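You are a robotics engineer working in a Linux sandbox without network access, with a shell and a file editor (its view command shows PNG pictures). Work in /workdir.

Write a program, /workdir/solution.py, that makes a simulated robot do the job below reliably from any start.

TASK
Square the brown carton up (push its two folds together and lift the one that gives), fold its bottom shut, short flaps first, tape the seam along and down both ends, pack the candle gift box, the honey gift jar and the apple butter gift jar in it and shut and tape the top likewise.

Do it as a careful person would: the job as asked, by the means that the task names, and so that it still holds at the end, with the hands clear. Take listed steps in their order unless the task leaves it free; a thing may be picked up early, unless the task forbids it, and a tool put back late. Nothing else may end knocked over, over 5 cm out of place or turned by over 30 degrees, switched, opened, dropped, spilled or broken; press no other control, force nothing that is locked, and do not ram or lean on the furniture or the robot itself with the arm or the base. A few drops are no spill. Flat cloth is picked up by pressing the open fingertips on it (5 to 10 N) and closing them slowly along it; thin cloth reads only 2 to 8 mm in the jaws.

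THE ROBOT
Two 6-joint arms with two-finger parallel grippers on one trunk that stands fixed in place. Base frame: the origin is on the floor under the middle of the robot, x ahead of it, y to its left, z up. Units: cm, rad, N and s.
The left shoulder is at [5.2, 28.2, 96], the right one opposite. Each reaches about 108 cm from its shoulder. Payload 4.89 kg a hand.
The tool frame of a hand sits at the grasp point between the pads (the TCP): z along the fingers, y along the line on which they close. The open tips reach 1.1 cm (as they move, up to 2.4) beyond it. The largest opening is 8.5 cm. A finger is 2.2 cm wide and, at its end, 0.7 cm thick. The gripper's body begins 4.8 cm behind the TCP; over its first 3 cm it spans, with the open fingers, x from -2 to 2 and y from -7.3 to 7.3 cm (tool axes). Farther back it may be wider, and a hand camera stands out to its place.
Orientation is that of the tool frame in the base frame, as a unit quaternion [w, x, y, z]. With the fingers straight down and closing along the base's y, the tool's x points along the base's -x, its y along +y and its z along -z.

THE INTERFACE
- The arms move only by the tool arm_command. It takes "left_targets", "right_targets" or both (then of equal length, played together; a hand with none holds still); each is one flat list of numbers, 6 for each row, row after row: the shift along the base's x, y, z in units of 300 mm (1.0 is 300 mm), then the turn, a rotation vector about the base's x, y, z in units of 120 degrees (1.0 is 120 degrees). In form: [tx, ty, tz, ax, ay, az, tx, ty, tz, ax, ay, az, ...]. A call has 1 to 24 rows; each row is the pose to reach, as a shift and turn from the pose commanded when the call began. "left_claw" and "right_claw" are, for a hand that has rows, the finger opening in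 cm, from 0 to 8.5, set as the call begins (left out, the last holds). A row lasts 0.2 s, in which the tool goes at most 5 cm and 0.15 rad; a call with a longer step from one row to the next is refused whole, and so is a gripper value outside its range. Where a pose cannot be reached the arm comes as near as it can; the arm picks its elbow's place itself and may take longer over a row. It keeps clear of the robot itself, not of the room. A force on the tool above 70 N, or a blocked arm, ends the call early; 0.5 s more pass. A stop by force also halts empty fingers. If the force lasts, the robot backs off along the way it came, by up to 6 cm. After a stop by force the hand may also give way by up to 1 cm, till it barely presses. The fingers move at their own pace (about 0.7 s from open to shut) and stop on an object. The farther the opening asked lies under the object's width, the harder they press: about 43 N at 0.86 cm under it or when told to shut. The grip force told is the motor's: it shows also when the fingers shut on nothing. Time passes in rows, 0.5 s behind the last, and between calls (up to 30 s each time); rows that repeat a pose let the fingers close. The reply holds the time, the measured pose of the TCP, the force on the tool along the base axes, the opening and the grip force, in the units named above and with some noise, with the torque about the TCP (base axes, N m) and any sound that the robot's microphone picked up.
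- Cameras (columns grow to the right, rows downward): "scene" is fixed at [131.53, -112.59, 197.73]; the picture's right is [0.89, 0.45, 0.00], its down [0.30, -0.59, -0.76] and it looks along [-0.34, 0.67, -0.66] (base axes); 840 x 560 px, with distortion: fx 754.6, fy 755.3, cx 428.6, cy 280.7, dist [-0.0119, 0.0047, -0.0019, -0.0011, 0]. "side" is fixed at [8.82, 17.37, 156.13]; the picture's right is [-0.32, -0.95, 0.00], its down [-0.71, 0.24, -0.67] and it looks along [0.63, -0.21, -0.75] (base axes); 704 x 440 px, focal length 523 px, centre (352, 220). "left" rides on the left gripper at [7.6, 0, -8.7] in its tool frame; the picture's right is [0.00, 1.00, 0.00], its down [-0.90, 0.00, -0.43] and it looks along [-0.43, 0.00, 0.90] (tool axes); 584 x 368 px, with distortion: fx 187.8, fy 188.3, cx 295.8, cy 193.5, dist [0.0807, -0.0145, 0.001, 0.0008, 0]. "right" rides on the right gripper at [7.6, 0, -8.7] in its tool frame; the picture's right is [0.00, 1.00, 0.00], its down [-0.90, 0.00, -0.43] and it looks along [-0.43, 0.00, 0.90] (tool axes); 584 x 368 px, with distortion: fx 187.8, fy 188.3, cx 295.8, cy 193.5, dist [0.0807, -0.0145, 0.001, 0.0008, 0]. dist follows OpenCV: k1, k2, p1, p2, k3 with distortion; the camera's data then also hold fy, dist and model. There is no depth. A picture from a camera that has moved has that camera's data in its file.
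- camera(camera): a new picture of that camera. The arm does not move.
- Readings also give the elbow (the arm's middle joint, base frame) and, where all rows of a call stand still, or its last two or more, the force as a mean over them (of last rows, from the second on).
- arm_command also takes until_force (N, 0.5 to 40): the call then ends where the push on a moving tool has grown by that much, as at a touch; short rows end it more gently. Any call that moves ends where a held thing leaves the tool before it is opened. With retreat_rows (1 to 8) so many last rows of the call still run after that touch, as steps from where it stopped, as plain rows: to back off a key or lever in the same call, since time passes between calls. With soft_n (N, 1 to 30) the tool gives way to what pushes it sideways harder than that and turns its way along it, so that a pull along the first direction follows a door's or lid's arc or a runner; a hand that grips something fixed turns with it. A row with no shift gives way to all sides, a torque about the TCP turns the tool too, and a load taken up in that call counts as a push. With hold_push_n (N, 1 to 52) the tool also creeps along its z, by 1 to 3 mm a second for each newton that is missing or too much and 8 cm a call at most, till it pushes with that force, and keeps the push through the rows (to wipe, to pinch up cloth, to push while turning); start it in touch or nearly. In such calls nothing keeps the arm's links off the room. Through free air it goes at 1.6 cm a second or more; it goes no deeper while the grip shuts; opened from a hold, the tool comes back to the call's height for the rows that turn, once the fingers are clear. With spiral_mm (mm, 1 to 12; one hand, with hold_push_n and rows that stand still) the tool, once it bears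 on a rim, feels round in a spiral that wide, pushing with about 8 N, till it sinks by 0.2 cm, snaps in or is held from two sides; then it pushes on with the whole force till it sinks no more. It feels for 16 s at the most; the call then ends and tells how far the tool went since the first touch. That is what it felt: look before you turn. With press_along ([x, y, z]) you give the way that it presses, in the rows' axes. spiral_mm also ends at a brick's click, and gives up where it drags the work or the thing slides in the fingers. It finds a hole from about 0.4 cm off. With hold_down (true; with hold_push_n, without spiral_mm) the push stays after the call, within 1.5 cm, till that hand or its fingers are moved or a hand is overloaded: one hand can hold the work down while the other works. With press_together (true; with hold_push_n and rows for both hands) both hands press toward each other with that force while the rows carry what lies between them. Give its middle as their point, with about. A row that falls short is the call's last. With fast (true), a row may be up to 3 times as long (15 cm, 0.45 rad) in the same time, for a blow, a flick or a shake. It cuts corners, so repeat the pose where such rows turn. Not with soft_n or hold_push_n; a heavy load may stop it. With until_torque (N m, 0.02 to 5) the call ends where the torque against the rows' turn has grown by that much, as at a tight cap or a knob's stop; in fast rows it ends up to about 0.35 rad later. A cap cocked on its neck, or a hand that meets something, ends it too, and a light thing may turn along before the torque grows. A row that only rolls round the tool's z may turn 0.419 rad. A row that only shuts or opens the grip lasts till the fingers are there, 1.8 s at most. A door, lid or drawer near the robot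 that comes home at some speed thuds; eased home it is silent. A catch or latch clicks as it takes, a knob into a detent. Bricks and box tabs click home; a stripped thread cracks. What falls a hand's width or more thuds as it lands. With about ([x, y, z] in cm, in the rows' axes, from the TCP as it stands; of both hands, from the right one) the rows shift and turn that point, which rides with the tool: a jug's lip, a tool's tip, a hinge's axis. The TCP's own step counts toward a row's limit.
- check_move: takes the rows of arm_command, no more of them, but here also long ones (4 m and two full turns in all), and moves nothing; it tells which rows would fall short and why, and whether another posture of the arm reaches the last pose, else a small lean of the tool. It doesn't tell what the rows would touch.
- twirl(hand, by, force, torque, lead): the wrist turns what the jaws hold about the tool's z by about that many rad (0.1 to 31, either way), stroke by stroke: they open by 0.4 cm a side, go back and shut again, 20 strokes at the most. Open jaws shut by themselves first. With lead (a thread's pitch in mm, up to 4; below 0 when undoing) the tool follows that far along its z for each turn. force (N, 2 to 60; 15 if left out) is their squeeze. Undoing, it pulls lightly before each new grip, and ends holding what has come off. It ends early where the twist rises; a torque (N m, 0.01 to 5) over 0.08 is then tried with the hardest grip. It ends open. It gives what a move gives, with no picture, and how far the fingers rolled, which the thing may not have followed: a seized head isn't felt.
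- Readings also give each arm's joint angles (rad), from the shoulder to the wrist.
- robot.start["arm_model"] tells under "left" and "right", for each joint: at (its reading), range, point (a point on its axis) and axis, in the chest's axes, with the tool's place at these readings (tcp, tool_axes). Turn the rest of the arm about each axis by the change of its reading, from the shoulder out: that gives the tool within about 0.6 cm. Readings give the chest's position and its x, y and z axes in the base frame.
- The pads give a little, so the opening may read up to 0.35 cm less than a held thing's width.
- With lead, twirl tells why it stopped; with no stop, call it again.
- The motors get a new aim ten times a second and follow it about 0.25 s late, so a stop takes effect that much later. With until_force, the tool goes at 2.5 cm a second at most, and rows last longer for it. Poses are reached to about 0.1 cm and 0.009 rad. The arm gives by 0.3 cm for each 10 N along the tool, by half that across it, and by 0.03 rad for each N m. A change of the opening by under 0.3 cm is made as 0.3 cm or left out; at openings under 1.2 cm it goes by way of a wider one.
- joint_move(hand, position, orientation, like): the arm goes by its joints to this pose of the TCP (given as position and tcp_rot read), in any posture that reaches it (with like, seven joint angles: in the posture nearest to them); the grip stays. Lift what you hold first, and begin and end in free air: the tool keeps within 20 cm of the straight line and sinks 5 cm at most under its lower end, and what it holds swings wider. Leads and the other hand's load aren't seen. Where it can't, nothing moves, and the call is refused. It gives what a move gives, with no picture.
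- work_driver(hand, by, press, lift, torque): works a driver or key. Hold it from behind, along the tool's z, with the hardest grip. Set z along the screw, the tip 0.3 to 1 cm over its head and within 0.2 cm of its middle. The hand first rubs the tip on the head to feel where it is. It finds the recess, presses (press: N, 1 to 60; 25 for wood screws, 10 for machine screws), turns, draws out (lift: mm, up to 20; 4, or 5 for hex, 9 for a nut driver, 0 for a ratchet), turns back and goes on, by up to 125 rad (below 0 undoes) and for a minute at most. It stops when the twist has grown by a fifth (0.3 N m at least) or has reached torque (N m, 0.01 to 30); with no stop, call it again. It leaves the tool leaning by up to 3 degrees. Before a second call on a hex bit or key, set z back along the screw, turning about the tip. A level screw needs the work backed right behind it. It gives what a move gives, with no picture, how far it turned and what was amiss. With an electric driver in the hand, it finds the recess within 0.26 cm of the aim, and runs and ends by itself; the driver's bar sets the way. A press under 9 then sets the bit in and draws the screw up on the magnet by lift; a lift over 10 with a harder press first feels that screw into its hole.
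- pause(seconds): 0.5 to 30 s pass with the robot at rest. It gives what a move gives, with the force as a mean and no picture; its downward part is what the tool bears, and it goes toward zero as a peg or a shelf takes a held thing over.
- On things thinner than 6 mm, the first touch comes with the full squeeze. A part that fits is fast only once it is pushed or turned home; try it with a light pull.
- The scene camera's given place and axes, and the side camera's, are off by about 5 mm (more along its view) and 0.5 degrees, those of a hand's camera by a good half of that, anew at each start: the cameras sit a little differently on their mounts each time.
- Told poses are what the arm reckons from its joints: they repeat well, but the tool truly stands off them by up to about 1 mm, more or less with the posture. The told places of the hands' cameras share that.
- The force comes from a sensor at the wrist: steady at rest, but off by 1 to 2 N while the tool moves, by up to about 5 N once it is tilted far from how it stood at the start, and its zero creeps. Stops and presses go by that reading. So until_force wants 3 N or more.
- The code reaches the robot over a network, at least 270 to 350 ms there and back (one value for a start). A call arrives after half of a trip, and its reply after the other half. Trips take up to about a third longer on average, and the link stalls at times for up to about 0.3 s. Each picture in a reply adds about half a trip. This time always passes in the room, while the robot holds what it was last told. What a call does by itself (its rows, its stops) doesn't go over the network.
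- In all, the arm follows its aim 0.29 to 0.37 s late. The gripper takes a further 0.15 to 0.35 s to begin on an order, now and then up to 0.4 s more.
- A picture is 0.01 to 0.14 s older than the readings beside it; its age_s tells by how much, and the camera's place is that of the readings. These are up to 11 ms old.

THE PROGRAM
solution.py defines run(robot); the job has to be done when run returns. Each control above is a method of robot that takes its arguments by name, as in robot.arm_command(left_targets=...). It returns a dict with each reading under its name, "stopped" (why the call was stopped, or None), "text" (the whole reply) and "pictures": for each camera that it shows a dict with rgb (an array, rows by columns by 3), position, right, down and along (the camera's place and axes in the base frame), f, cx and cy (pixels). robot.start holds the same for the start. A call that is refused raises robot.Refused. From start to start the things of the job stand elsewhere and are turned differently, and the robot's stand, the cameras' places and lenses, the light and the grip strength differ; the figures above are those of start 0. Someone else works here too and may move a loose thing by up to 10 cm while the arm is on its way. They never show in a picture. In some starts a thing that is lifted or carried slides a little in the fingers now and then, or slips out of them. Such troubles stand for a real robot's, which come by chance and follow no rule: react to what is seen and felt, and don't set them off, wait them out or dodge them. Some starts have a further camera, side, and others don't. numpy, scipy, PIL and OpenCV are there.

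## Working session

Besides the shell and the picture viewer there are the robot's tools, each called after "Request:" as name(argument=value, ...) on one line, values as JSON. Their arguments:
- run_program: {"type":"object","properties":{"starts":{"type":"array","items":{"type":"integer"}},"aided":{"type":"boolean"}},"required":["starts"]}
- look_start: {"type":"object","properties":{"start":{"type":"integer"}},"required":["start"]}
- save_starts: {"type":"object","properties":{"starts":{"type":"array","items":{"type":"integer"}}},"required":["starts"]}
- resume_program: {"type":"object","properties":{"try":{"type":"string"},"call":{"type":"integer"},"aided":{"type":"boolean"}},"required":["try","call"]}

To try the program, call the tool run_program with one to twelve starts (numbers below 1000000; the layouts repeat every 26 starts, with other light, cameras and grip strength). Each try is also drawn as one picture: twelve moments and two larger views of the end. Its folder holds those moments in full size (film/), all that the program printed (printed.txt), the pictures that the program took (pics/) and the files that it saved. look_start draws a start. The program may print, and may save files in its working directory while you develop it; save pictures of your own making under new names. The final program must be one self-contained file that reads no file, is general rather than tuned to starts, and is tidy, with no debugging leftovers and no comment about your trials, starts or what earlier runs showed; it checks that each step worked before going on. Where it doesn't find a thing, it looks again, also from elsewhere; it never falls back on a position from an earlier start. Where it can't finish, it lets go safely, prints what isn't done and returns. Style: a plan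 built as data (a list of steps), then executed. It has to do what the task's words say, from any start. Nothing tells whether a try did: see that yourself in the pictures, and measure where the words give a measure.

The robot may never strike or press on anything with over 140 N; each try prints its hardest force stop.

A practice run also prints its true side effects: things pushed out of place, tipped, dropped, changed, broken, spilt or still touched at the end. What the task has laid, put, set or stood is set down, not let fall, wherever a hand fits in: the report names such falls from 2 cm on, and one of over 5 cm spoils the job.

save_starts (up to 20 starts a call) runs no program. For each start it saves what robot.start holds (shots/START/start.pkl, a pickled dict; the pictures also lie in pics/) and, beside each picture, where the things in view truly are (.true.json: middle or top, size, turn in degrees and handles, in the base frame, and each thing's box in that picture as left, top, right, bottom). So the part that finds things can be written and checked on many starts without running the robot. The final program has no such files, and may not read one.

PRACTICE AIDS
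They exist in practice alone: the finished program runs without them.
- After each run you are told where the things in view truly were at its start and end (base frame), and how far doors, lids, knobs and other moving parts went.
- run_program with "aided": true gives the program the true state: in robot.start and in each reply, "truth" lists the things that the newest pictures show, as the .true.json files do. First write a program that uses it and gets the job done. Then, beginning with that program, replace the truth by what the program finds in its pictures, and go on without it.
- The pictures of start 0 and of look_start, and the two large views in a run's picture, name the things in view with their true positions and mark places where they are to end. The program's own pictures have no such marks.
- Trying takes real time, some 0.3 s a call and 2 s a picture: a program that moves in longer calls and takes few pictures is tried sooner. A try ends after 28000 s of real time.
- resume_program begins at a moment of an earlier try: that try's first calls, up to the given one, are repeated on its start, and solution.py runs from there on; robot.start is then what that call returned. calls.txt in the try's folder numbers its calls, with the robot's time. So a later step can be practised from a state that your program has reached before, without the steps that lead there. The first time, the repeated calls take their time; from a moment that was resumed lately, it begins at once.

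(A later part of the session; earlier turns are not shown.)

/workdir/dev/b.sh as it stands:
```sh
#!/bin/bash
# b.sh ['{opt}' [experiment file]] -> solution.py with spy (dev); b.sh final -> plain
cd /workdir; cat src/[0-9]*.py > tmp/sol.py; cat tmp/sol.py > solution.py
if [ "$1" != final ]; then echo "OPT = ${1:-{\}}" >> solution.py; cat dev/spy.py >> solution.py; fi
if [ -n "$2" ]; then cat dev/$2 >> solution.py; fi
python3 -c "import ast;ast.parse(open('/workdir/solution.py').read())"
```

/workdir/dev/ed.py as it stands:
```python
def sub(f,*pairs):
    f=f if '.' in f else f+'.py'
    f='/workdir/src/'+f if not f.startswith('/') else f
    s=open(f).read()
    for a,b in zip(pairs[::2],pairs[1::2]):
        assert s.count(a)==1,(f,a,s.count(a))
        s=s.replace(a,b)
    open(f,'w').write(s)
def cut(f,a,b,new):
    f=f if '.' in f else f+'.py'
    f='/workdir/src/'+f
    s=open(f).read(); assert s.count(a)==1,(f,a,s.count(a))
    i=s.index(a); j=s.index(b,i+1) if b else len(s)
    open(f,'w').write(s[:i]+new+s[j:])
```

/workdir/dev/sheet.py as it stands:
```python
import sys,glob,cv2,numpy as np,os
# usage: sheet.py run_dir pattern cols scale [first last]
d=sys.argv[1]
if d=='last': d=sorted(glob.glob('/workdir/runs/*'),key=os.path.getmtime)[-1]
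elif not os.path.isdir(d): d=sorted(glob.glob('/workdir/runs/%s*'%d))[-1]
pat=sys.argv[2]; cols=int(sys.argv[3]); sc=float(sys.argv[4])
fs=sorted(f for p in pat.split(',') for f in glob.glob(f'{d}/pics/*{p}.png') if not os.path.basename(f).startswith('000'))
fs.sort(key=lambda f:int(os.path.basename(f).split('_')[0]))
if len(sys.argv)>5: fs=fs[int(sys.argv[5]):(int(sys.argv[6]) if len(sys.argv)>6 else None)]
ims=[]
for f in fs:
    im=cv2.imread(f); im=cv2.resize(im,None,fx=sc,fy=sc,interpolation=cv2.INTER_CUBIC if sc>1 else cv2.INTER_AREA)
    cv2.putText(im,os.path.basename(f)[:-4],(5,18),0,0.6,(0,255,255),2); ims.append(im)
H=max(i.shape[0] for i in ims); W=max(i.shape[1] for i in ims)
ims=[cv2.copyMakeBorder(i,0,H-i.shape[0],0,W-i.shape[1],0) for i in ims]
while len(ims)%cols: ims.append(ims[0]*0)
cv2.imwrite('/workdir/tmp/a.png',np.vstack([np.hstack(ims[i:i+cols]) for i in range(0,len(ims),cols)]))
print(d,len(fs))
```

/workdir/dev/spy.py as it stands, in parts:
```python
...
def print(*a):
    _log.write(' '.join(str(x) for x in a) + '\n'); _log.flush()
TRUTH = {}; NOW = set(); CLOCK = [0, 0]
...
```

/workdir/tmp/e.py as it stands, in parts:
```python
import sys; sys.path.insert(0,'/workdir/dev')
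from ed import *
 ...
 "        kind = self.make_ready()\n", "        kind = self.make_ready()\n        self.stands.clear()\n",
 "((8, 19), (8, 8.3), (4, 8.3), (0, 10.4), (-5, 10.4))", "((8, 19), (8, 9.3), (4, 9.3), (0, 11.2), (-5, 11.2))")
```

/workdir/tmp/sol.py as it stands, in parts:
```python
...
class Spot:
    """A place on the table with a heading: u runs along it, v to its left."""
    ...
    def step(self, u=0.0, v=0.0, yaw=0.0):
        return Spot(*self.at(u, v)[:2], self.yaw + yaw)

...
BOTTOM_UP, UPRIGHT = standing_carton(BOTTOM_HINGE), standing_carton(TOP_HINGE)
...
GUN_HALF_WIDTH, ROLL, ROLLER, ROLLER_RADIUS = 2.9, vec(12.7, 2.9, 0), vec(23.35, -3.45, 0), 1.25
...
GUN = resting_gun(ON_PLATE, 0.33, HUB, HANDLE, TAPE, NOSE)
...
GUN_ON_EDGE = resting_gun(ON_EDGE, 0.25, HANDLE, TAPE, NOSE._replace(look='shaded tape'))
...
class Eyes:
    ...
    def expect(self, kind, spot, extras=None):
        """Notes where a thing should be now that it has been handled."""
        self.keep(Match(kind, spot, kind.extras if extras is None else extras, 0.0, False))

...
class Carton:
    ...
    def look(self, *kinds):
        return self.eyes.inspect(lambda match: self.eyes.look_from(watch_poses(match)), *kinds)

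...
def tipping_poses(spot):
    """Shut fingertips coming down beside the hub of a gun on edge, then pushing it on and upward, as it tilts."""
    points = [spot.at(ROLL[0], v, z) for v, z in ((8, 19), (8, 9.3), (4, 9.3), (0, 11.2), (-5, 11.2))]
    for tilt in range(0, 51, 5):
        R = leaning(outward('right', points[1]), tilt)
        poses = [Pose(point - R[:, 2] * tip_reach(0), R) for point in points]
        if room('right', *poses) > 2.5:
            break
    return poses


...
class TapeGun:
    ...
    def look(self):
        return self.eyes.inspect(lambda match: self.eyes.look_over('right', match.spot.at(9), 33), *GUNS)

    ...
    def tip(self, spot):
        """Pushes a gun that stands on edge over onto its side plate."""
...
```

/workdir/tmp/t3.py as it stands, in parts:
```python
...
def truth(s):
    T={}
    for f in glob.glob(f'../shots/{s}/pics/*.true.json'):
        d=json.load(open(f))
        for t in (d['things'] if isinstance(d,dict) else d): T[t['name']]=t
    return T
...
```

```bash
cd /workdir; cat runs/108_start10/log.txt | cut -c1-150
```

```text
   see 522 gun-edge 89.0 -34.2 -30  s173.57 err -0.1 0.4 0 tilt 90
   do 523 tip
   see 532 gun-edge 87.1 -36.9 -56  s157.57 err -0.2 0.4 -0 tilt 90
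   see 536 gun-edge 87.0 -36.9 -56  s156.90 err -0.2 0.4 0 tilt 90
   do 537 carry
   see 549 gun-edge 88.9 -33.8 -32  s182.54 err -0.1 0.4 0 tilt 90
   do 550 tip
   see 559 gun-edge 86.9 -36.6 -56  s155.07 err -0.2 0.5 -0 tilt 90
   see 563 gun-edge 86.9 -36.6 -57  s154.28 err -0.2 0.5 -0 tilt 90
   do 564 carry
   see 580 gun-plate 88.2 -35.0 68  s122.29 err -0.7 -0.7 -8 tilt 90
   see 584 gun-plate 88.3 -35.0 66  s137.17 err -0.7 -0.7 -6 tilt 90
   do 585 drag
 ~~~~~~~~~~~~~~^^
  File "solution.py", line 1991, in make_ready
    self.improve(kind, spot)
    ~~~~~~~~~~~~^^^^^^^^^^^^
  File "solution.py", line 1978, in improve
    self.drag(kind, spot)
    ~~~~~~~~~^^^^^^^^^^^^
  File "solution.py", line 2438, in wrapped
    print('   do', CLOCK[1], name); return f(s, *a)
                                           ~^^^^^^^
  File "solution.py", line 1878, in drag
    early = arms.feel('right', -UP * 4, force=6)[2] - drag.first.p[2]
            ~~~~~~~~~^^^^^^^^^^^^^^^^^^^^^^^^^^^
  File "solution.py", line 385, in feel
    raise Trouble(f'the {hand} hand did not meet what it felt for')
<run_path>.Trouble: the right hand did not meet what it felt for
```

```bash
cd /workdir; ls runs/108_start10 runs/108_start10/pics | head -60; cat tmp/sheet.py; cat tmp/t62.py
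```

```text
runs/108_start10:
calls.txt
film
film.png
forces.txt
log.txt
pics
printed.txt
solution.py
truth.jsonl

runs/108_start10/pics:
574_right.json
574_right.png
576_right.json
576_right.png
579_right.json
579_right.png
587_right.json
587_right.png
589_right.json
589_right.png
591_right.json
591_right.png
593_right.json
593_right.png
604_right.json
604_right.png
606_right.json
606_right.png
615_right.json
615_right.png
617_right.json
617_right.png
619_right.json
619_right.png
621_right.json
621_right.png
637_right.json
637_right.png
639_right.json
639_right.png
641_right.json
641_right.png
643_right.json
643_right.png
import sys,glob,cv2,numpy as np
d='/workdir/runs/'+sys.argv[1]+'/pics/'; ims=[]
for n in sys.argv[2:]:
    f=glob.glob(d+'%03d_*.png'%int(n))[0]; im=cv2.resize(cv2.imread(f),(380,240),interpolation=cv2.INTER_AREA)
    cv2.putText(im,n,(2,14),0,.5,(0,255,255),1); ims.append(im)
while len(ims)%4: ims.append(ims[0]*0)
cv2.imwrite('/workdir/tmp/a.png',np.vstack([np.hstack(ims[i:i+4]) for i in range(0,len(ims),4)]))
from off import *
ims=[]
for a in sys.argv[1:]:
    r,cs=a.split(':'); pairs=list(zip(picfiles(r)[-len(calls(r)):],calls(r)))
    for c in cs.split(','):
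        f=next(f for f,k in pairs if k[0]>=int(c.rstrip('s')) and (not c.endswith('s') or k[1]=='scene'))
        im=cv2.imread(f)
        if 'scene' in f: im=im[130:470,150:690]
        im=cv2.resize(im,(380,240),interpolation=cv2.INTER_AREA); cv2.putText(im,r[4:]+':'+c,(2,14),0,.5,(0,255,255),1); ims.append(im)
while len(ims)%4: ims.append(ims[0]*0)
cv2.imwrite('a.png',np.vstack([np.hstack(ims[i:i+4]) for i in range(0,len(ims),4)]))
```

```bash
cd /workdir; sed -n 95,283p src/3_sight.py
```

```text
        corners = [self.project(part.points) for part in parts]
        if min(c.min() for c in corners) < -3000 or max(c.max() for c in corners) > 3000:
            return []
        low = np.maximum(np.vstack(corners).min(axis=0) - border, 0).astype(int)
        high = np.minimum(np.vstack(corners).max(axis=0) + border + 1, self.size).astype(int)
        if (high - low).min() < 4:
            return []
        masks = {}
        for part, points in zip(parts, corners):
            mask = masks.setdefault(part.look, np.zeros((high - low)[::-1], np.uint8))
            hull = cv2.convexHull(np.round((points - low) * 16).astype(np.int32))
            cv2.fillConvexPoly(mask, hull, 255, cv2.LINE_AA, 4)
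        return [(mask.astype(np.float32) / 255, self.evidence(look)[low[1]:high[1], low[0]:high[0]])
                for look, mask in masks.items()]


def placed(shape, spot, extras=()):
    return [Part(part.look, spot.world(part.points)) for part in shape(*extras)]


def extent(match):
    return np.vstack([part.points for part in placed(match.kind.shape, match.spot, match.extras)])


def agreement(view, parts):
    """The shares of an outline that speak for and against it, how much of its colour lies round it, and its area."""
    bulk = max((part.points for part in parts), key=lambda points: np.ptp(points, axis=0).prod())
    depth = (bulk.mean(axis=0) - view.eye) @ view.axes[2]
    width = int(np.clip(1.5 * view.focal[0] / max(depth, 1), 3, 25))
    layers = view.outline(parts, width + 1)
    area = sum(mask.sum() for mask, _ in layers)
    if area < 20:
        return vec(0, 0, 0, 0)
    whole = np.maximum.reduce([mask for mask, _ in layers])
    rim = cv2.dilate(whole, np.ones((2 * width + 1,) * 2, np.uint8)) - cv2.dilate(whole, np.ones((3, 3), np.uint8))
    return vec(sum((mask * np.maximum(votes, 0)).sum() for mask, votes in layers) / area,
               sum((mask * np.maximum(-votes, 0)).sum() for mask, votes in layers) / area,
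               (rim * np.maximum(layers[0][1], 0)).sum() / (rim.sum() + 1e-6), area * (depth / view.focal[0]) ** 2)


def judge(views, kind, spot, extras):
    """How well a thing at this spot agrees with the views; those in which the spot is hidden count little."""
    parts = placed(kind.shape, spot, extras)
    shares = np.array([agreement(view, parts) for view in views])
    weights = [view.trust * min(1.0, 2 * share[:2].sum()) ** 2 + 1e-6 for view, share in zip(views, shares)]
    filled, missing, spilled, _ = np.average(shares, 0, weights)
    explained = sum(view.trust * share[3] * (share[0] - share[1] - share[2]) for view, share in zip(views, shares))
    return Match(kind, spot, extras, explained, filled - missing - spilled > max(kind.least, 0.45 * filled))


def fit(views, kind, spot, extras=None, stride=2.0, finest=0.06):
    """Slides, turns and adjusts a shape until its outline lies best on what the views show."""
    extras = kind.extras if extras is None else extras
    areas = [sum(mask.sum() for mask, _ in view.outline(placed(kind.shape, spot, extras))) for view in views]
    used = [(view, view.trust / area) for view, area in zip(views, areas) if area > 20]

    def score(state):
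        parts = placed(kind.shape, spot.step(*state[:3]), state[3:])
        return sum(weight * float((mask * votes).sum()) for view, weight in used for mask, votes in view.outline(parts))

    limits = [(-15, 15), (-15, 15), (-90, 90) if kind.period else (0, 0), *kind.bounds]
    state = climb(score, vec(0, 0, 0, *extras), (1, 1, 4, *[8] * len(extras)), limits, stride, finest)
    return judge(views, kind, spot.step(*state[:3]), tuple(state[3:]))


def best_of(matches):
    return max(matches, key=lambda match: (match.sound, match.score))


def search(views, kind, free, yaw=0.0):
    """The best fit of a thing anywhere on the free cells of the table, turned by half its period at the most."""
    def rank(match):
        return bool(bench.read(free & (bench.inset > -2), extent(match).mean(axis=0))), match.sound, match.score

    bench, parts = views[0].bench, kind.shape(*kind.extras)
    overhang = np.ptp(np.vstack([part.points for part in parts])[:, 0]) / 4
    allowed = free & (bench.inset > np.where(bench.ground < 0, -overhang, -2))
    centres = [part.points.mean(axis=0) for part in parts[:2] if part.look == parts[0].look]
    cells = Bench.CELLS + UP * centres[0][2]
    votes = sum(view.trust * view.sample(np.maximum(view.evidence(parts[0].look), 0), cells) for view in views)
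    votes = cv2.GaussianBlur(votes * allowed, (0, 0), np.ptp(parts[0].points, axis=0)[:2].min() / 3)
    rough = []
    for _ in range(5):
        peak = cells[np.unravel_index(votes.argmax(), votes.shape)]
        votes[np.linalg.norm(cells - peak, axis=2) < 6] = 0
        for centre in centres:
            seeds = [Spot(*peak[:2], yaw + wrap(turn, kind.period or 360)).step(*-centre[:2])
                     for turn in range(0, kind.period or 1, 12)]
            seed = max(seeds, key=lambda spot: judge(views, kind, spot, kind.extras).score)
            rough.append(fit(views, kind, seed, finest=0.9))
    best = max(rough, key=rank)
    match = fit(views, kind, best.spot, best.extras, stride=1.0)
    return match._replace(sound=all(rank(match)[:2]))


# ---------------------------------------------------------------- the shapes of the things

def block(us, vs, zs):
    return np.array(list(itertools.product(us, vs, zs)), float)


def drum(u, v, radius, zs):
    return np.array([(u + radius * cos(a), v + radius * sin(a), z) for a in range(0, 360, 20) for z in zs])


def rigid(*parts):
    return lambda: parts


def card_block(us, vs, zs):
    return rigid(Part('carton', block(us, vs, zs)))


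def tube_shape(angle):
    """The carton lying on a long wall, its end walls at this angle to the table."""
    base = block((-END, END), (-HALF_TUBE, HALF_TUBE), (0,))
    roof = base + vec(2 * HALF_WIDTH * cos(angle), 0, 2 * HALF_WIDTH * sin(angle) + 2 * BOARD)
    return [Part('carton', np.vstack([base, roof]))]


def standing_shape(hinge, short_left, short_right, long_near, long_far):
    """The carton standing, with the upper flaps hinged at this height and folded inward by these angles."""
    parts = [Part('carton', block((-END, END), (-SIDE, SIDE), (0.4, hinge)))]
    for sign, short, long in ((-1, short_left, long_near), (1, short_right, long_far)):
        flaps = ([block((sign * (END - r * sin(short)),), (-7.3, 7.3), (hinge - 0.3 + r * cos(short),))
                  for r in (0, FLAP)],
                 [block((-10.9, 10.9), (sign * (SIDE - r * sin(long)),), (hinge + r * cos(long),)) for r in (0, FLAP)])
        parts += [Part('carton', np.vstack(edges)) for edges in flaps]
    return parts


def standing_carton(hinge):
    return Kind('carton', partial(standing_shape, hinge), 180, 0.33, (0, 0, 0, 0), [(-70, 90)] * 4)


# The heights of the upper hinges of the standing carton.
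BOTTOM_HINGE, TOP_HINGE = 18.45, 11.2
FLAT = Kind('carton', card_block((-HALF_FLAT, HALF_FLAT), (-HALF_TUBE, HALF_TUBE), (0, 1.0)), 180, 0.45)
TUBE = Kind('carton', tube_shape, 180, 0.33, (85,), [(2, 105)])
LYING = Kind('carton', card_block((-END, END), (-HALF_TUBE, WALL / 2 + BOARD), (0, 2 * SIDE)), 180, 0.3)
BOTTOM_UP, UPRIGHT = standing_carton(BOTTOM_HINGE), standing_carton(TOP_HINGE)

JAR_RADIUS, JAR_HEIGHT = 2.65, 6.0
JAR = drum(0, 0, JAR_RADIUS, (0.3, JAR_HEIGHT))
CANDLES = Kind('candle gift box', rigid(Part('candles', block((-6, 6), (-2.4, 2.4), (0, 3.2))),
                                        Part('label', block((-5, 5), (-1.5, 1.5), (3.2,)))), 180, 0.18)
HONEY = Kind('honey gift jar', rigid(Part('honey', JAR)), 0, 0.18)
APPLE_BUTTER = Kind('apple butter gift jar', rigid(Part('apple butter', JAR)), 0, 0.18)


def landings(kind):
    """The ways in which a gift may lie after a fall: a jar also on its side."""
    lying = kind.shape()[0]._replace(points=JAR[:, ::-1] + (-JAR_HEIGHT / 2 - 0.15, 0, JAR_RADIUS))
    return [kind] if kind is CANDLES else [kind, kind._replace(shape=rigid(lying), period=180)]


# The tape gun: its x runs from the middle of the handle toward the roller, its z away from its side plate.
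GUN_HALF_WIDTH, ROLL, ROLLER, ROLLER_RADIUS = 2.9, vec(12.7, 2.9, 0), vec(23.35, -3.45, 0), 1.25
HUB = Part('red plastic', drum(*ROLL[:2], 3.8, (2.4,)))
HANDLE = Part('red plastic', block((-6.2, 6.9), (-1.0, 1.0), (-1.6, 1.6)))
TAPE = Part('tape', drum(*ROLL[:2], 5.65, (-2.4, 2.4)))
NOSE = Part('unseen', drum(*ROLLER[:2], 1.3, (-GUN_HALF_WIDTH, GUN_HALF_WIDTH)))


def gun_rest(roll, pitch):
    """The gun's frame over its spot, when it is rolled about its handle and its front is raised."""
    R = spin(vec(0, -1, 0), pitch) @ spin(vec(1, 0, 0), roll)
    lowest = min((part.points @ R[2]).min() for part in (HANDLE, TAPE, NOSE))
    return Pose(vec(ROLL[0] - ROLL @ R[0], 0, -lowest), R)


def resting_gun(rest, least, *parts):
    """The gun on the table, with the parts that are in sight then."""
    return Kind('tape gun', rigid(*(Part(part.look, rest.p + part.points @ rest.R.T) for part in parts)), 360, least)


def beside_plate(part):
    return part.points[part.points[:, 1] > ROLL[1]] * vec(1, 1, -1)


ON_PLATE, ON_EDGE, ON_NOSE = gun_rest(0, 0), gun_rest(-90, 23), gun_rest(-90, -51.6)
GUN = resting_gun(ON_PLATE, 0.33, HUB, HANDLE, TAPE, NOSE)
GUN_PLATE_UP = resting_gun(gun_rest(180, 0), 0.25, HANDLE._replace(points=np.minimum(HANDLE.points, 4.5)),
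                           HUB._replace(points=beside_plate(HUB)), Part('shaded tape', beside_plate(TAPE)), NOSE)
GUN_ON_EDGE = resting_gun(ON_EDGE, 0.25, HANDLE, TAPE, NOSE._replace(look='shaded tape'))
GUN_ON_NOSE = resting_gun(ON_NOSE, 0.25, HANDLE, TAPE, NOSE._replace(look='shaded tape'))
GUNS = (GUN, GUN_PLATE_UP, GUN_ON_EDGE, GUN_ON_NOSE)
```

```bash
cd /workdir; cat src/5_eyes.py
```

```text
# ---------------------------------------------------------------- finding the things

GOODS = (CANDLES, HONEY, APPLE_BUTTER)
# From how high, and from how far short of each quarter of the table, it is surveyed.
SURVEYS = ((46, 15), (50, 28), (36, 10))


def printed_end(views, spot):
    """The flat carton's spot, heading for the end with the printed wall: that is the fold which can rise."""
    grid = np.dstack([*np.meshgrid(np.arange(2, 14, 0.15), np.arange(-4.5, 4.5, 0.15)), np.full((60, 80), 1.2)])

    def roughness(way):
        total = 0.0
        for view in views:
            light, card = (view.sample(view.colours[name], way.world(grid)) for name in ('light', 'card'))
            shown = cv2.erode(cv2.blur(card, (9, 9)), disc(4)) > 0.6
            detail = np.abs(light - cv2.blur(light, (9, 9))) / (light + 10)
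            total += float(detail[shown].sum()) / max(shown.sum(), 1000)
        return total

    return max((spot, spot.step(yaw=180)), key=roughness)


def lid_end(views, kind, spot):
    """A lying jar's spot, heading for its lid, which is darker than honey and lighter than apple butter."""
    band = [[(u, JAR_RADIUS * sin(a), JAR_RADIUS * (1 + cos(a))) for a in range(-50, 51, 10)]
            for u in np.arange(1.9, 3, 0.2)]

    def light(way):
        lights = np.array([view.sample(view.colours['light'], way.world(band)) for view in views])
        votes = np.array([view.sample(view.evidence(kind.shape()[0].look), way.world(band)) for view in views])
        return np.percentile(lights[votes >= min(votes.max(), 0.5)], 35)

    return (min if kind is HONEY else max)((spot, spot.step(yaw=180)), key=light)


class Eyes:
    """Finds the things in pictures and keeps where they are."""

    def __init__(self, robot, arms, bench):
        self.robot, self.arms, self.bench = robot, arms, bench
        self.fixed = [camera for camera in robot.start['pictures'] if camera not in HANDS]
        self.known, self.views = {}, []

    def take(self, *cameras):
        return [View(self.robot.camera(camera=camera)['pictures'][camera], self.bench, 1.0 if camera in HANDS else 0.3)
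                for camera in cameras]

    def look_over(self, hand, place, height):
        """Pictures of a place from two points above it."""
        poses = overlook(hand, place, height + 8, 12), overlook(hand, place, height)
        return [view for pose in poses for view in self.look_from({hand: pose})]

    def look_from(self, goals):
        """Pictures by the hands from these poses, one after the other if the arms would be in each other's way."""
        goals = {hand: self.arms.raised(hand, pose) for hand, pose in goals.items()}
        if len(goals) > 1 and self.arms.free_route(goals) is None:
            return [view for hand, pose in goals.items() for view in self.look_from({hand: pose})]
        self.arms.travel(goals, {hand: 8.5 for hand in goals if not self.arms.held[hand]})
        return self.take(*goals)

    def only_for(self, name, views):
        """The views without the other things, whose colours could be taken for those of a small thing."""
        others = [points for other, points in self.bench.things.items() if other != name]
        return views if name == 'carton' else [view.blanked(others) for view in views]

    def keep(self, match):
        self.known[match.kind.name] = match
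        self.bench.note(match.kind.name, extent(match))

    def expect(self, kind, spot, extras=None):
        """Notes where a thing should be now that it has been handled."""
        self.keep(Match(kind, spot, kind.extras if extras is None else extras, 0.0, False))

    def spot(self, kind):
        return self.known[kind.name].spot

    def astray(self, kind):
        """Whether a thing has been in a hand since it was last seen on the table."""
        return kind.name not in self.bench.things

    def survey(self, height, short):
        """Pictures of the whole table: of each quarter by a free hand, and by the fixed cameras."""
        cells = Bench.CELLS[self.bench.top & Bench.NEAR]
        along = np.linalg.svd(cells - cells.mean(axis=0), full_matrices=False)[2][0]
        quarters = [part.mean(axis=0) for part in np.array_split(cells[np.argsort(cells @ along * along[1])], 4)]
        views = []
        for right, left in ((0, 2), (1, 3)):
            views += self.look_from({hand: overlook(hand, quarters[index], height, short)
                                     for hand, index in (('left', left), ('right', right)) if not self.arms.held[hand]})
        return views + self.take(*self.fixed)

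    def searches(self, views, kinds):
        """The best fit for each form of a thing, wherever no other thing is known to be."""
        name, free = kinds[0].name, Bench.NEAR.copy()
        for other, points in self.bench.things.items():
            if other != name:
                free &= depth_inside(~self.bench.footprint(points)) > 1.5
        yaw = self.known[name].spot.yaw if name in self.known else 0.0
        return [search(views, kind, free, yaw) for kind in kinds]

    def seek(self, views, *kinds):
        """Looks for a thing anywhere in the views, and tells whether it is found."""
        match = best_of(self.searches(self.only_for(kinds[0].name, views), kinds))
        if match.sound:
            self.keep(match)
        return match.sound

    def hunt(self, *kinds):
        """Finds a thing that is not where it was: over the place where a hand lost it, or else by surveys."""
        name = kinds[0].name
        lost = self.arms.lost.get(name)
        if lost and self.seek(self.look_over(*lost, 42) + self.take(*self.fixed), *kinds):
            return
        if not any(self.seek(self.survey(*survey), *kinds) for survey in SURVEYS):
            raise Trouble(f'the {name} is not to be found')

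    def take_stock(self):
        """Maps the table and finds all that the job needs."""
        views = self.take(*HANDS, *self.fixed)
        self.bench.find_top(views)
        self.bench.find_obstacles()
        for survey in SURVEYS:
            views += self.survey(*survey)
            self.bench.find_top(views)
            missing = [kind.name for kind in (FLAT, GUN, *GOODS) if not self.seek(views, kind)]
            if not missing:
                self.bench.find_obstacles()
                self.expect(FLAT, printed_end(views, self.spot(FLAT)))
                return
        raise Trouble('not found: ' + ', '.join(missing))

    def sees_tape(self, spot, top):
        """Whether the last look from both ends shows a strip, unlike the card beside it, along and down both."""
        def contrast(view, track):
            grid = spot.world([[(u, v, z) for v in (-1, 0, 1, -5.5, -4.5, -3.5, 3.5, 4.5, 5.5)] for u, z in track])
            layers = view.sample(view.colours['blueness'], grid), np.log(view.sample(view.colours['light'], grid) + 1)
            return sum(np.abs(np.median(layer[:, :3], axis=1) - np.median(layer[:, 3:], axis=1)) for layer in layers)

        seam = np.max([contrast(view, [(u, top) for u in range(-10, 11, 2)]) for view in self.views], axis=0)
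        tabs = [contrast(view, [(side * END, top - down) for down in (1.5, 2.5, 3.5)])
                for view, side in zip(self.views, (-1, 1))]
        return min(seam.min(), np.min(tabs)) > 0.15

    def inspect(self, look, *kinds, tolerance=3.0):
        """Sees a thing in the near views that `look` takes of its last known place, and follows it if it has moved."""
        for _ in range(4):
            before = self.known[kinds[0].name]
            views = self.views = self.only_for(kinds[0].name, look(before))
            match = best_of([fit(views, kind, before.spot, before.extras if kind is before.kind else None)
                             for kind in kinds])
            if match.kind is not kinds[0]:
                match = best_of([match, *self.searches(views, kinds)])
            if match.sound:
                self.keep(match)
                if match.spot.near(before.spot, tolerance, 12) and match.kind is before.kind:
                    return match
            elif not self.seek(views + self.take(*self.fixed), *kinds):
                self.hunt(*kinds)
        raise Trouble(f'the {kinds[0].name} is not to be seen as it should be')

    def inspect_from(self, hand, pose, kind):
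        return self.inspect(lambda _: self.look_from({hand: pose}), kind).spot
```

```bash
cd /workdir; python3 tmp/sheet.py 108_start10 574 576 579 587 589 591 593 615 617 637 639 641; cat tmp/off.py
```

```text
from sol import *
import pickle,json,glob,os,sys,time
from PIL import Image
import sol
KS=[k for k in vars(sol).values() if isinstance(k,Kind)]
def rundir(r): return '/workdir/runs/'+r if os.path.isdir('/workdir/runs/'+r) else sorted(glob.glob('/workdir/runs/%s*'%r))[-1]
def state(r,c=None):
    fs=sorted(glob.glob(rundir(r)+'/state_*.pkl'),key=lambda f:int(f.split('_')[-1][:-4]))
    f=fs[-1] if c is None else next(f for f in fs if int(f.split('_')[-1][:-4])>=c)
    d=pickle.load(open(f,'rb')); b=Bench(); b.__dict__.update(d['bench'])
    e=Eyes.__new__(Eyes); e.bench=b; e.known={n:Match(KS[k],Spot(*s),x,0,False) for n,(k,s,x) in d['known'].items()}
    p=Planner(e,b)
    if d['plan'][0]: p.square,p.work,p.busy=Spot(*d['plan'][0]),Spot(*d['plan'][1]),d['plan'][2]
    return b,e,p
def picfiles(r):
    return sorted((f for f in glob.glob(rundir(r)+'/pics/*.png') if not os.path.basename(f).startswith('000')),key=lambda f:int(os.path.basename(f).split('_')[0]))
def calls(r): return [json.loads(l) for l in open(rundir(r)+'/truth.jsonl')]
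def pic(f):
    d=json.load(open(f[:-4]+'.json')); d['rgb']=np.array(Image.open(f).convert('RGB')); return d
def views(r,b,lo,hi=None):
    """views by the spy's call numbers"""
    out=[]
    for f,c in zip(picfiles(r)[-len(calls(r)):],calls(r)):
        if lo<=c[0]<=(hi or lo):
            v=View(pic(f),b,1.0 if c[1] in HANDS else 0.3); v.file=f; v.truth=c[2]; out.append(v)
    return out
def sh(m): return '%s %.1f %.1f %.0f %s s%.2f%s'%(m.kind.name[:6],*m.spot.p[:2],wrap(m.spot.yaw),[round(x) for x in m.extras],m.score,'' if m.sound else '!')
```

View /workdir/tmp/a.png

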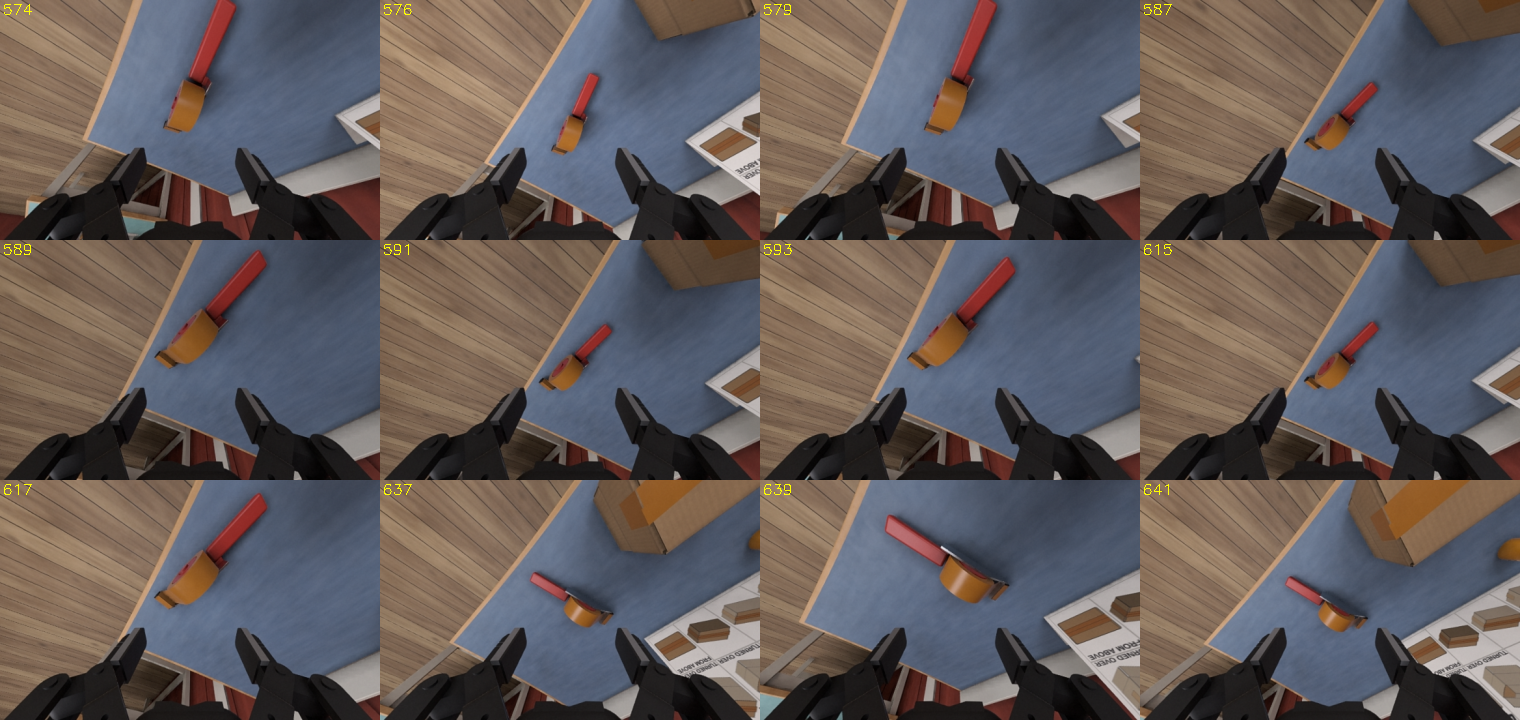

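```bash
cd /workdir; grep -E 'see (46|47|48|49|50)[0-9] gun' runs/107_start10/log.txt; python3 - <<'E'
import json,glob,collections
# all true gun poses at rest: centre height, handle height, tilt
cnt=collections.defaultdict(set)
for f in glob.glob('/workdir/runs/*/truth.jsonl'):
    prev=None
    for l in open(f):
        try: c,cam,t=json.loads(l)
        except: continue
        if not t: continue
        for k in (t['things'] if isinstance(t,dict) else t):
            if k['name']=='red tape gun' and k.get('handles'):
                key=(round(k['centre'][2]-74,0), round(k['handles'][0][2]-74,0), round((k.get('tilt') or 0)/10)*10)
                if prev is not None and prev==k['centre'] and key[0]<9: cnt[key].add(f.split('/')[-2])
                prev=k['centre']
for k,v in sorted(cnt.items()): print(k,len(v),sorted(v)[-4:])
E
```

```text
   see 470 gun-plate 42.1 5.8 81  s164.61 err -0.3 -0.2 -1 tilt 180
   see 475 gun-plate 42.4 5.7 81  s150.35 err -0.2 0.0 -1 tilt 180
   see 479 gun-plate 42.1 5.8 81  s68.42 err -0.3 -0.3 -1 tilt 180
   see 497 gun-edge 44.1 5.3 68  s100.75 err 0.1 -0.1 1 tilt 90
   see 501 gun-edge 44.1 5.4 69  s119.95 err 0.1 -0.0 0 tilt 90
(3.0, 2.0, 170) 2 ['059_start16', '066_start38']
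(3.0, 2.0, 180) 5 ['066_start38', '107_start10', '107_start22', '107_start7']
(3.0, 3.0, 0) 65 ['107_start10', '107_start22', '107_start4', '107_start7']
(3.0, 3.0, 180) 2 ['052_start9', '107_start10']
(5.0, 2.0, 90) 2 ['107_start10', '108_start10']
(5.0, 3.0, 90) 11 ['105_start165', '106_start14', '107_start0', '107_start1']
```

```bash
cd /workdir/tmp; ls -t *.py | head -8; cat $(ls -t t*.py | head -1); sed -n 96,130p ../src/6_poses.py
```

```text
sol.py
e.py
t63.py
t62.py
t61.py
t60.py
off.py
solution_100.py
from st import *
j=load('/workdir/runs/107_start10/state_458.pkl' if glob.glob('/workdir/runs/107_start10/state_458.pkl') else sorted(glob.glob('/workdir/runs/107_start10/state_4*.pkl'))[-1])
def tilt(s): return round(math.degrees(math.acos(-tipping_poses(s)[1].R[2,2])))
s=Spot(88.9,-34.1,-30); print('10',tilt(s),round(wrap(bearing(outward('right',s.at(12.7,8)))-s.yaw)),j.gun.ease(GUN_ON_EDGE,s))
import re
for f in sorted(glob.glob('/workdir/runs/*/log.txt')):
    L=[l for l in open(f) if re.match(r'   (see \d+ gun|do \d+ tip)',l)]
    for a,b,c in zip(L,L[1:],L[2:]):
        if ' tip' in b and ('107_start10' not in f or int(b.split()[1])<540):
            w=a.split(); s=Spot(*map(float,w[3:6]))
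            print(f.split('/')[-2][:12],w[2],S(s),'tilt',tilt(s),'rel',round(wrap(bearing(outward('right',s.at(12.7,8)))-s.yaw)),'->',*c.split()[2:6])


# The hand in the gun's frame: as it is meant to hold it, and across the roll of a gun that stands on edge.
GUN_GRIP = Pose(vec(3.5, 0, 0.4), frame(vec(1, 0, -1), vec(1, 0, 1)))
ROLL_GRIPS = [Pose(ROLL - 3 * heading(way), frame(heading(way), vec(side, 0, 0)))
              for way in (95, 80, 65) for side in (1, -1)]


def gun_load(grip):
    """The gun as balls in the frame of the hand."""
    return [(*(vec(u, v, 0) - grip.p) @ grip.R, radius)
            for u, v, radius in ((-4.5, 0, 2.4), (*ROLL[:2], 5.8), (18.5, -1, 3.2), (22.5, -2.8, 3.0))]


def gun_grip_pose(kind, spot, grip=GUN_GRIP):
    rest = ON_NOSE if kind is GUN_ON_NOSE else ON_EDGE if kind is GUN_ON_EDGE else ON_PLATE
    return Pose(spot.world(rest.p + rest.R @ grip.p), spot.axes.T @ rest.R @ grip.R)


def roller_pose(spot, u, z, facing, press, lean, grip=GUN_GRIP):
    """The right hand bearing with the gun's roller on the point (u, z) of a face, allowing for how the grip gives.

    The face looks toward +u at 0 and up at 90. The gun hangs straight down at a lean of 0.
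    """
    normal, along = spot.u * cos(facing) + UP * sin(facing), spot.u * sin(lean) - UP * cos(lean)
    across, lever = cross(-spot.v, along), ROLLER[0] - grip.p[0]
    give = press * (0.04 * along * (along @ normal) + 3e-4 * lever ** 2 * across * (across @ normal))
    axes = np.column_stack([along, across, -spot.v])
    origin = spot.at(u, 0, z) + normal * ROLLER_RADIUS - give - axes @ ROLLER
    return Pose(origin + axes @ grip.p, axes @ grip.R)


# How each gift is held: its width, the TCP's place on it, its radius. How it is packed: the TCP's place in the carton,
# the tool's tilt, and the least share of it that shows its colour there.
Handling = namedtuple('Handling', 'width offset height radius place tilt shown')
```

```bash
cd /workdir/tmp; cat t61.py; echo ------; cat t60.py; nproc
```

```text
# regression of the gun's kind on all near looks of recent spy runs: old against new scoring
from off import *
import re, importlib.util, multiprocessing as mp
spec=importlib.util.spec_from_file_location('old','/workdir/tmp/solution_100.py'); old=importlib.util.module_from_spec(spec); spec.loader.exec_module(old)
N={'gun':0,'gun-plate':1,'gun-edge':2,'gun-nose':3}
def one(job):
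    r,c,k,x,y,yaw,rest=job
    try:
        b,e,p=state(r); vs=[v for v in views(r,b,c-2,c) if v.trust==1]
        if len(vs)!=2: return None
        vs=[v.blanked([pts for n,pts in b.things.items() if n!='tape gun']) for v in vs]
        free=Bench.NEAR&(np.linalg.norm(Bench.CELLS-Spot(x,y,yaw).at(9),axis=2)<25)
        ms=[search(vs,kind,free,yaw) for kind in GUNS]
        new=max(range(4),key=lambda i:(ms[i].sound,ms[i].score))
        os_=[old.judge(vs,m.kind,m.spot,()) for m in ms]
        o=max(range(4),key=lambda i:(os_[i].sound,os_[i].score))
        return r,c,k,o,new,[round(m.score) for m in ms],[round(m.score) for m in os_],rest
    except Exception as ex: return None
jobs=[]
for d in sorted(glob.glob('/workdir/runs/*/log.txt')):
    r=d.split('/')[-2]
    if int(r[:3])<62 or not os.path.exists(os.path.dirname(d)+'/truth.jsonl') or not glob.glob(os.path.dirname(d)+'/state_*'): continue
    n=0
    for l in open(d):
        m=re.match(r'   see (\d+) (gun\S*) (\S+) (\S+) (\S+) +s\S+ (.*)',l)
        if m and int(m[1])>30 and (m[2]!='gun' or n<1):
            n+=m[2]=='gun'; jobs.append((r,int(m[1]),N[m[2]],float(m[3]),float(m[4]),float(m[5]),m[6]))
jobs=[j for j in jobs if j[0]!='106_start1' or j[1]<290]
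print(len(jobs))
res=[x for x in mp.Pool(os.cpu_count()).map(one,jobs) if x]
from collections import Counter
print(Counter((k,o,n) for r,c,k,o,n,*_ in res))
for x in res:
    if len({x[2],x[3],x[4]})>1: print(x)
------
from off import *
b,e,p=state('106_start1'); 
cs=[c[0] for c in calls('106_start1') if c[0]>265][:12]; print(cs)
for lo in (269,273,277):
    vs=[v for v in views('106_start1',b,lo,lo+2)]
    for kind,spot in ((GUN_ON_NOSE,Spot(93.9,-31.8,110)),(GUN_ON_EDGE,Spot(101.3,-26.8,148))):
        m=fit(vs,kind,spot); parts=placed(kind.shape,m.spot)
        print(lo,len(vs),'nose' if kind is GUN_ON_NOSE else 'edge',sh(m),[agreement(v,parts).round(2).tolist() for v in vs])
2
```

```bash
cd /workdir; python3 - <<'E'
import sys; sys.path.insert(0,'/workdir/dev')
from ed import *
sub('8b_gun', "((8, 19), (8, 9.3), (4, 9.3), (0, 11.2), (-5, 11.2))", "((8, 19), (8, 8.3), (4, 8.3), (0, 10.4), (-5, 10.4))")
E
cat > dev/x_tip2.py <<'E'

def experiment(job):
    gun = job.gun
    gun.home = Spot(103.2, -41.5, 6)
    job.eyes.expect(BOTTOM_UP, job.planner.work, (90, 90, 90, 90))
    job.eyes.expect(GUN_ON_EDGE, Spot(88.9, -34.1, -30))
    spot = gun.look().spot
    print(TRUTH['red tape gun'])
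    other = spot.step(2 * ROLL[0], 0, 180)
    gun.tip(other)
    job.eyes.expect(GUN, spot.step(0, 9))
    gun.look()
    print(TRUTH['red tape gun'])
E
dev/b.sh '{"resume": ("107_start10", 518), "state": 119}' x_tip2.py
```

```text
(no output)
```

Request:
resume_program(try="107_start10", call=518, aided=true)

```text
start 10: the program ran to its end; ended at 1433 s after 17 calls; force stops 0; side effects: none; picture: runs/109_start10/film.png
truly, at the start (base frame, cm): candle gift box middle [67.3, 4.6, 75.6], turned -43.0 degrees; brown carton inside top [74.8, -13.1, 81.8], turned -73.0 degrees; honey gift jar middle [75.3, 9.3, 77.0], turned -157.0 degrees; apple butter gift jar middle [52.2, 2.6, 77.0], turned -158.0 degrees; brown carton back bottom flap middle [75.1, -28.7, 75.1], turned to 0.0 degrees (shut 90.0, open 0.0); brown carton right bottom flap middle [76.5, -31.9, 74.4], turned to -0.0 degrees (shut 90.0, open 0.0); brown carton front bottom flap middle [70.6, -14.4, 74.2], turned to 0.0 degrees (shut 90.0, open 0.0); brown carton left bottom flap middle [69.9, -10.9, 74.8], turned to 0.0 degrees (shut 90.0, open 0.0); brown carton back wall middle [84.1, -25.9, 75.1], turned to 178.0 degrees (shut 90.0, open 0.0); brown carton right wall middle [85.1, -29.3, 74.4], turned to 2.0 degrees (shut 90.0, open 0.0)
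truly, at the end (base frame, cm): brown carton middle [59.3, -15.0, 87.1], turned -49.0 degrees; candle gift box middle [59.8, 22.4, 75.6], turned -172.0 degrees; brown carton inside top [65.0, -10.0, 92.1], turned -49.0 degrees; honey gift jar middle [76.0, 22.0, 77.0], turned 163.0 degrees; apple butter gift jar middle [38.6, 14.6, 77.0], turned -145.0 degrees; red tape gun middle [99.7, -32.2, 78.6], turned -6.0 degrees; brown carton right wall middle [72.5, -18.5, 87.1], turned to 88.5 degrees (shut 90.0, open 0.0); brown carton right bottom flap middle [70.1, -15.6, 92.2], turned to 92.5 degrees (shut 90.0, open 0.0); brown carton right top flap middle [72.5, -18.5, 78.2], turned to -0.2 degrees (shut 90.0, open 0.0); brown carton back bottom flap middle [68.2, -7.7, 92.7], turned to 90.4 degrees (shut 90.0, open 0.0); brown carton back wall middle [71.0, -5.2, 87.1], turned to 91.5 degrees (shut 90.0, open 0.0); brown carton front bottom flap middle [62.1, -12.5, 92.7], turned to 90.4 degrees (shut 90.0, open 0.0); brown carton back top flap middle [71.0, -5.2, 77.8], turned to 1.2 degrees (shut 90.0, open 0.0)
truly, parts that move: brown carton back bottom flap turns from 90 (shut) to 0 (open) degrees: 0 at the start, 0 to 90.4 on the way, 90.4 at the end; brown carton right bottom flap turns from 90 (shut) to 0 (open) degrees: -0 at the start, -0 to 92.5 on the way, 92.5 at the end; brown carton front bottom flap turns from 90 (shut) to 0 (open) degrees: 0 at the start, 0 to 90.4 on the way, 90.4 at the end; brown carton left bottom flap turns from 90 (shut) to 0 (open) degrees: 0 at the start, 0 to 93.2 on the way, 93.2 at the end; brown carton back wall turns from 90 (shut) to 0 (open) degrees: 178 at the start, 91.5 to 178 on the way, 91.5 at the end; brown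 carton right wall turns from 90 (shut) to 0 (open) degrees: 2 at the start, 2 to 88.5 on the way, 88.5 at the end; brown carton right top flap turns from 90 (shut) to 0 (open) degrees: -0.2 at the start, -0.2 to -0.2 on the way, -0.2 at the end; brown carton back top flap turns from 90 (shut) to 0 (open) degrees: 1.2 at the start, 1.2 to 1.2 on the way, 1.2 at the end
```

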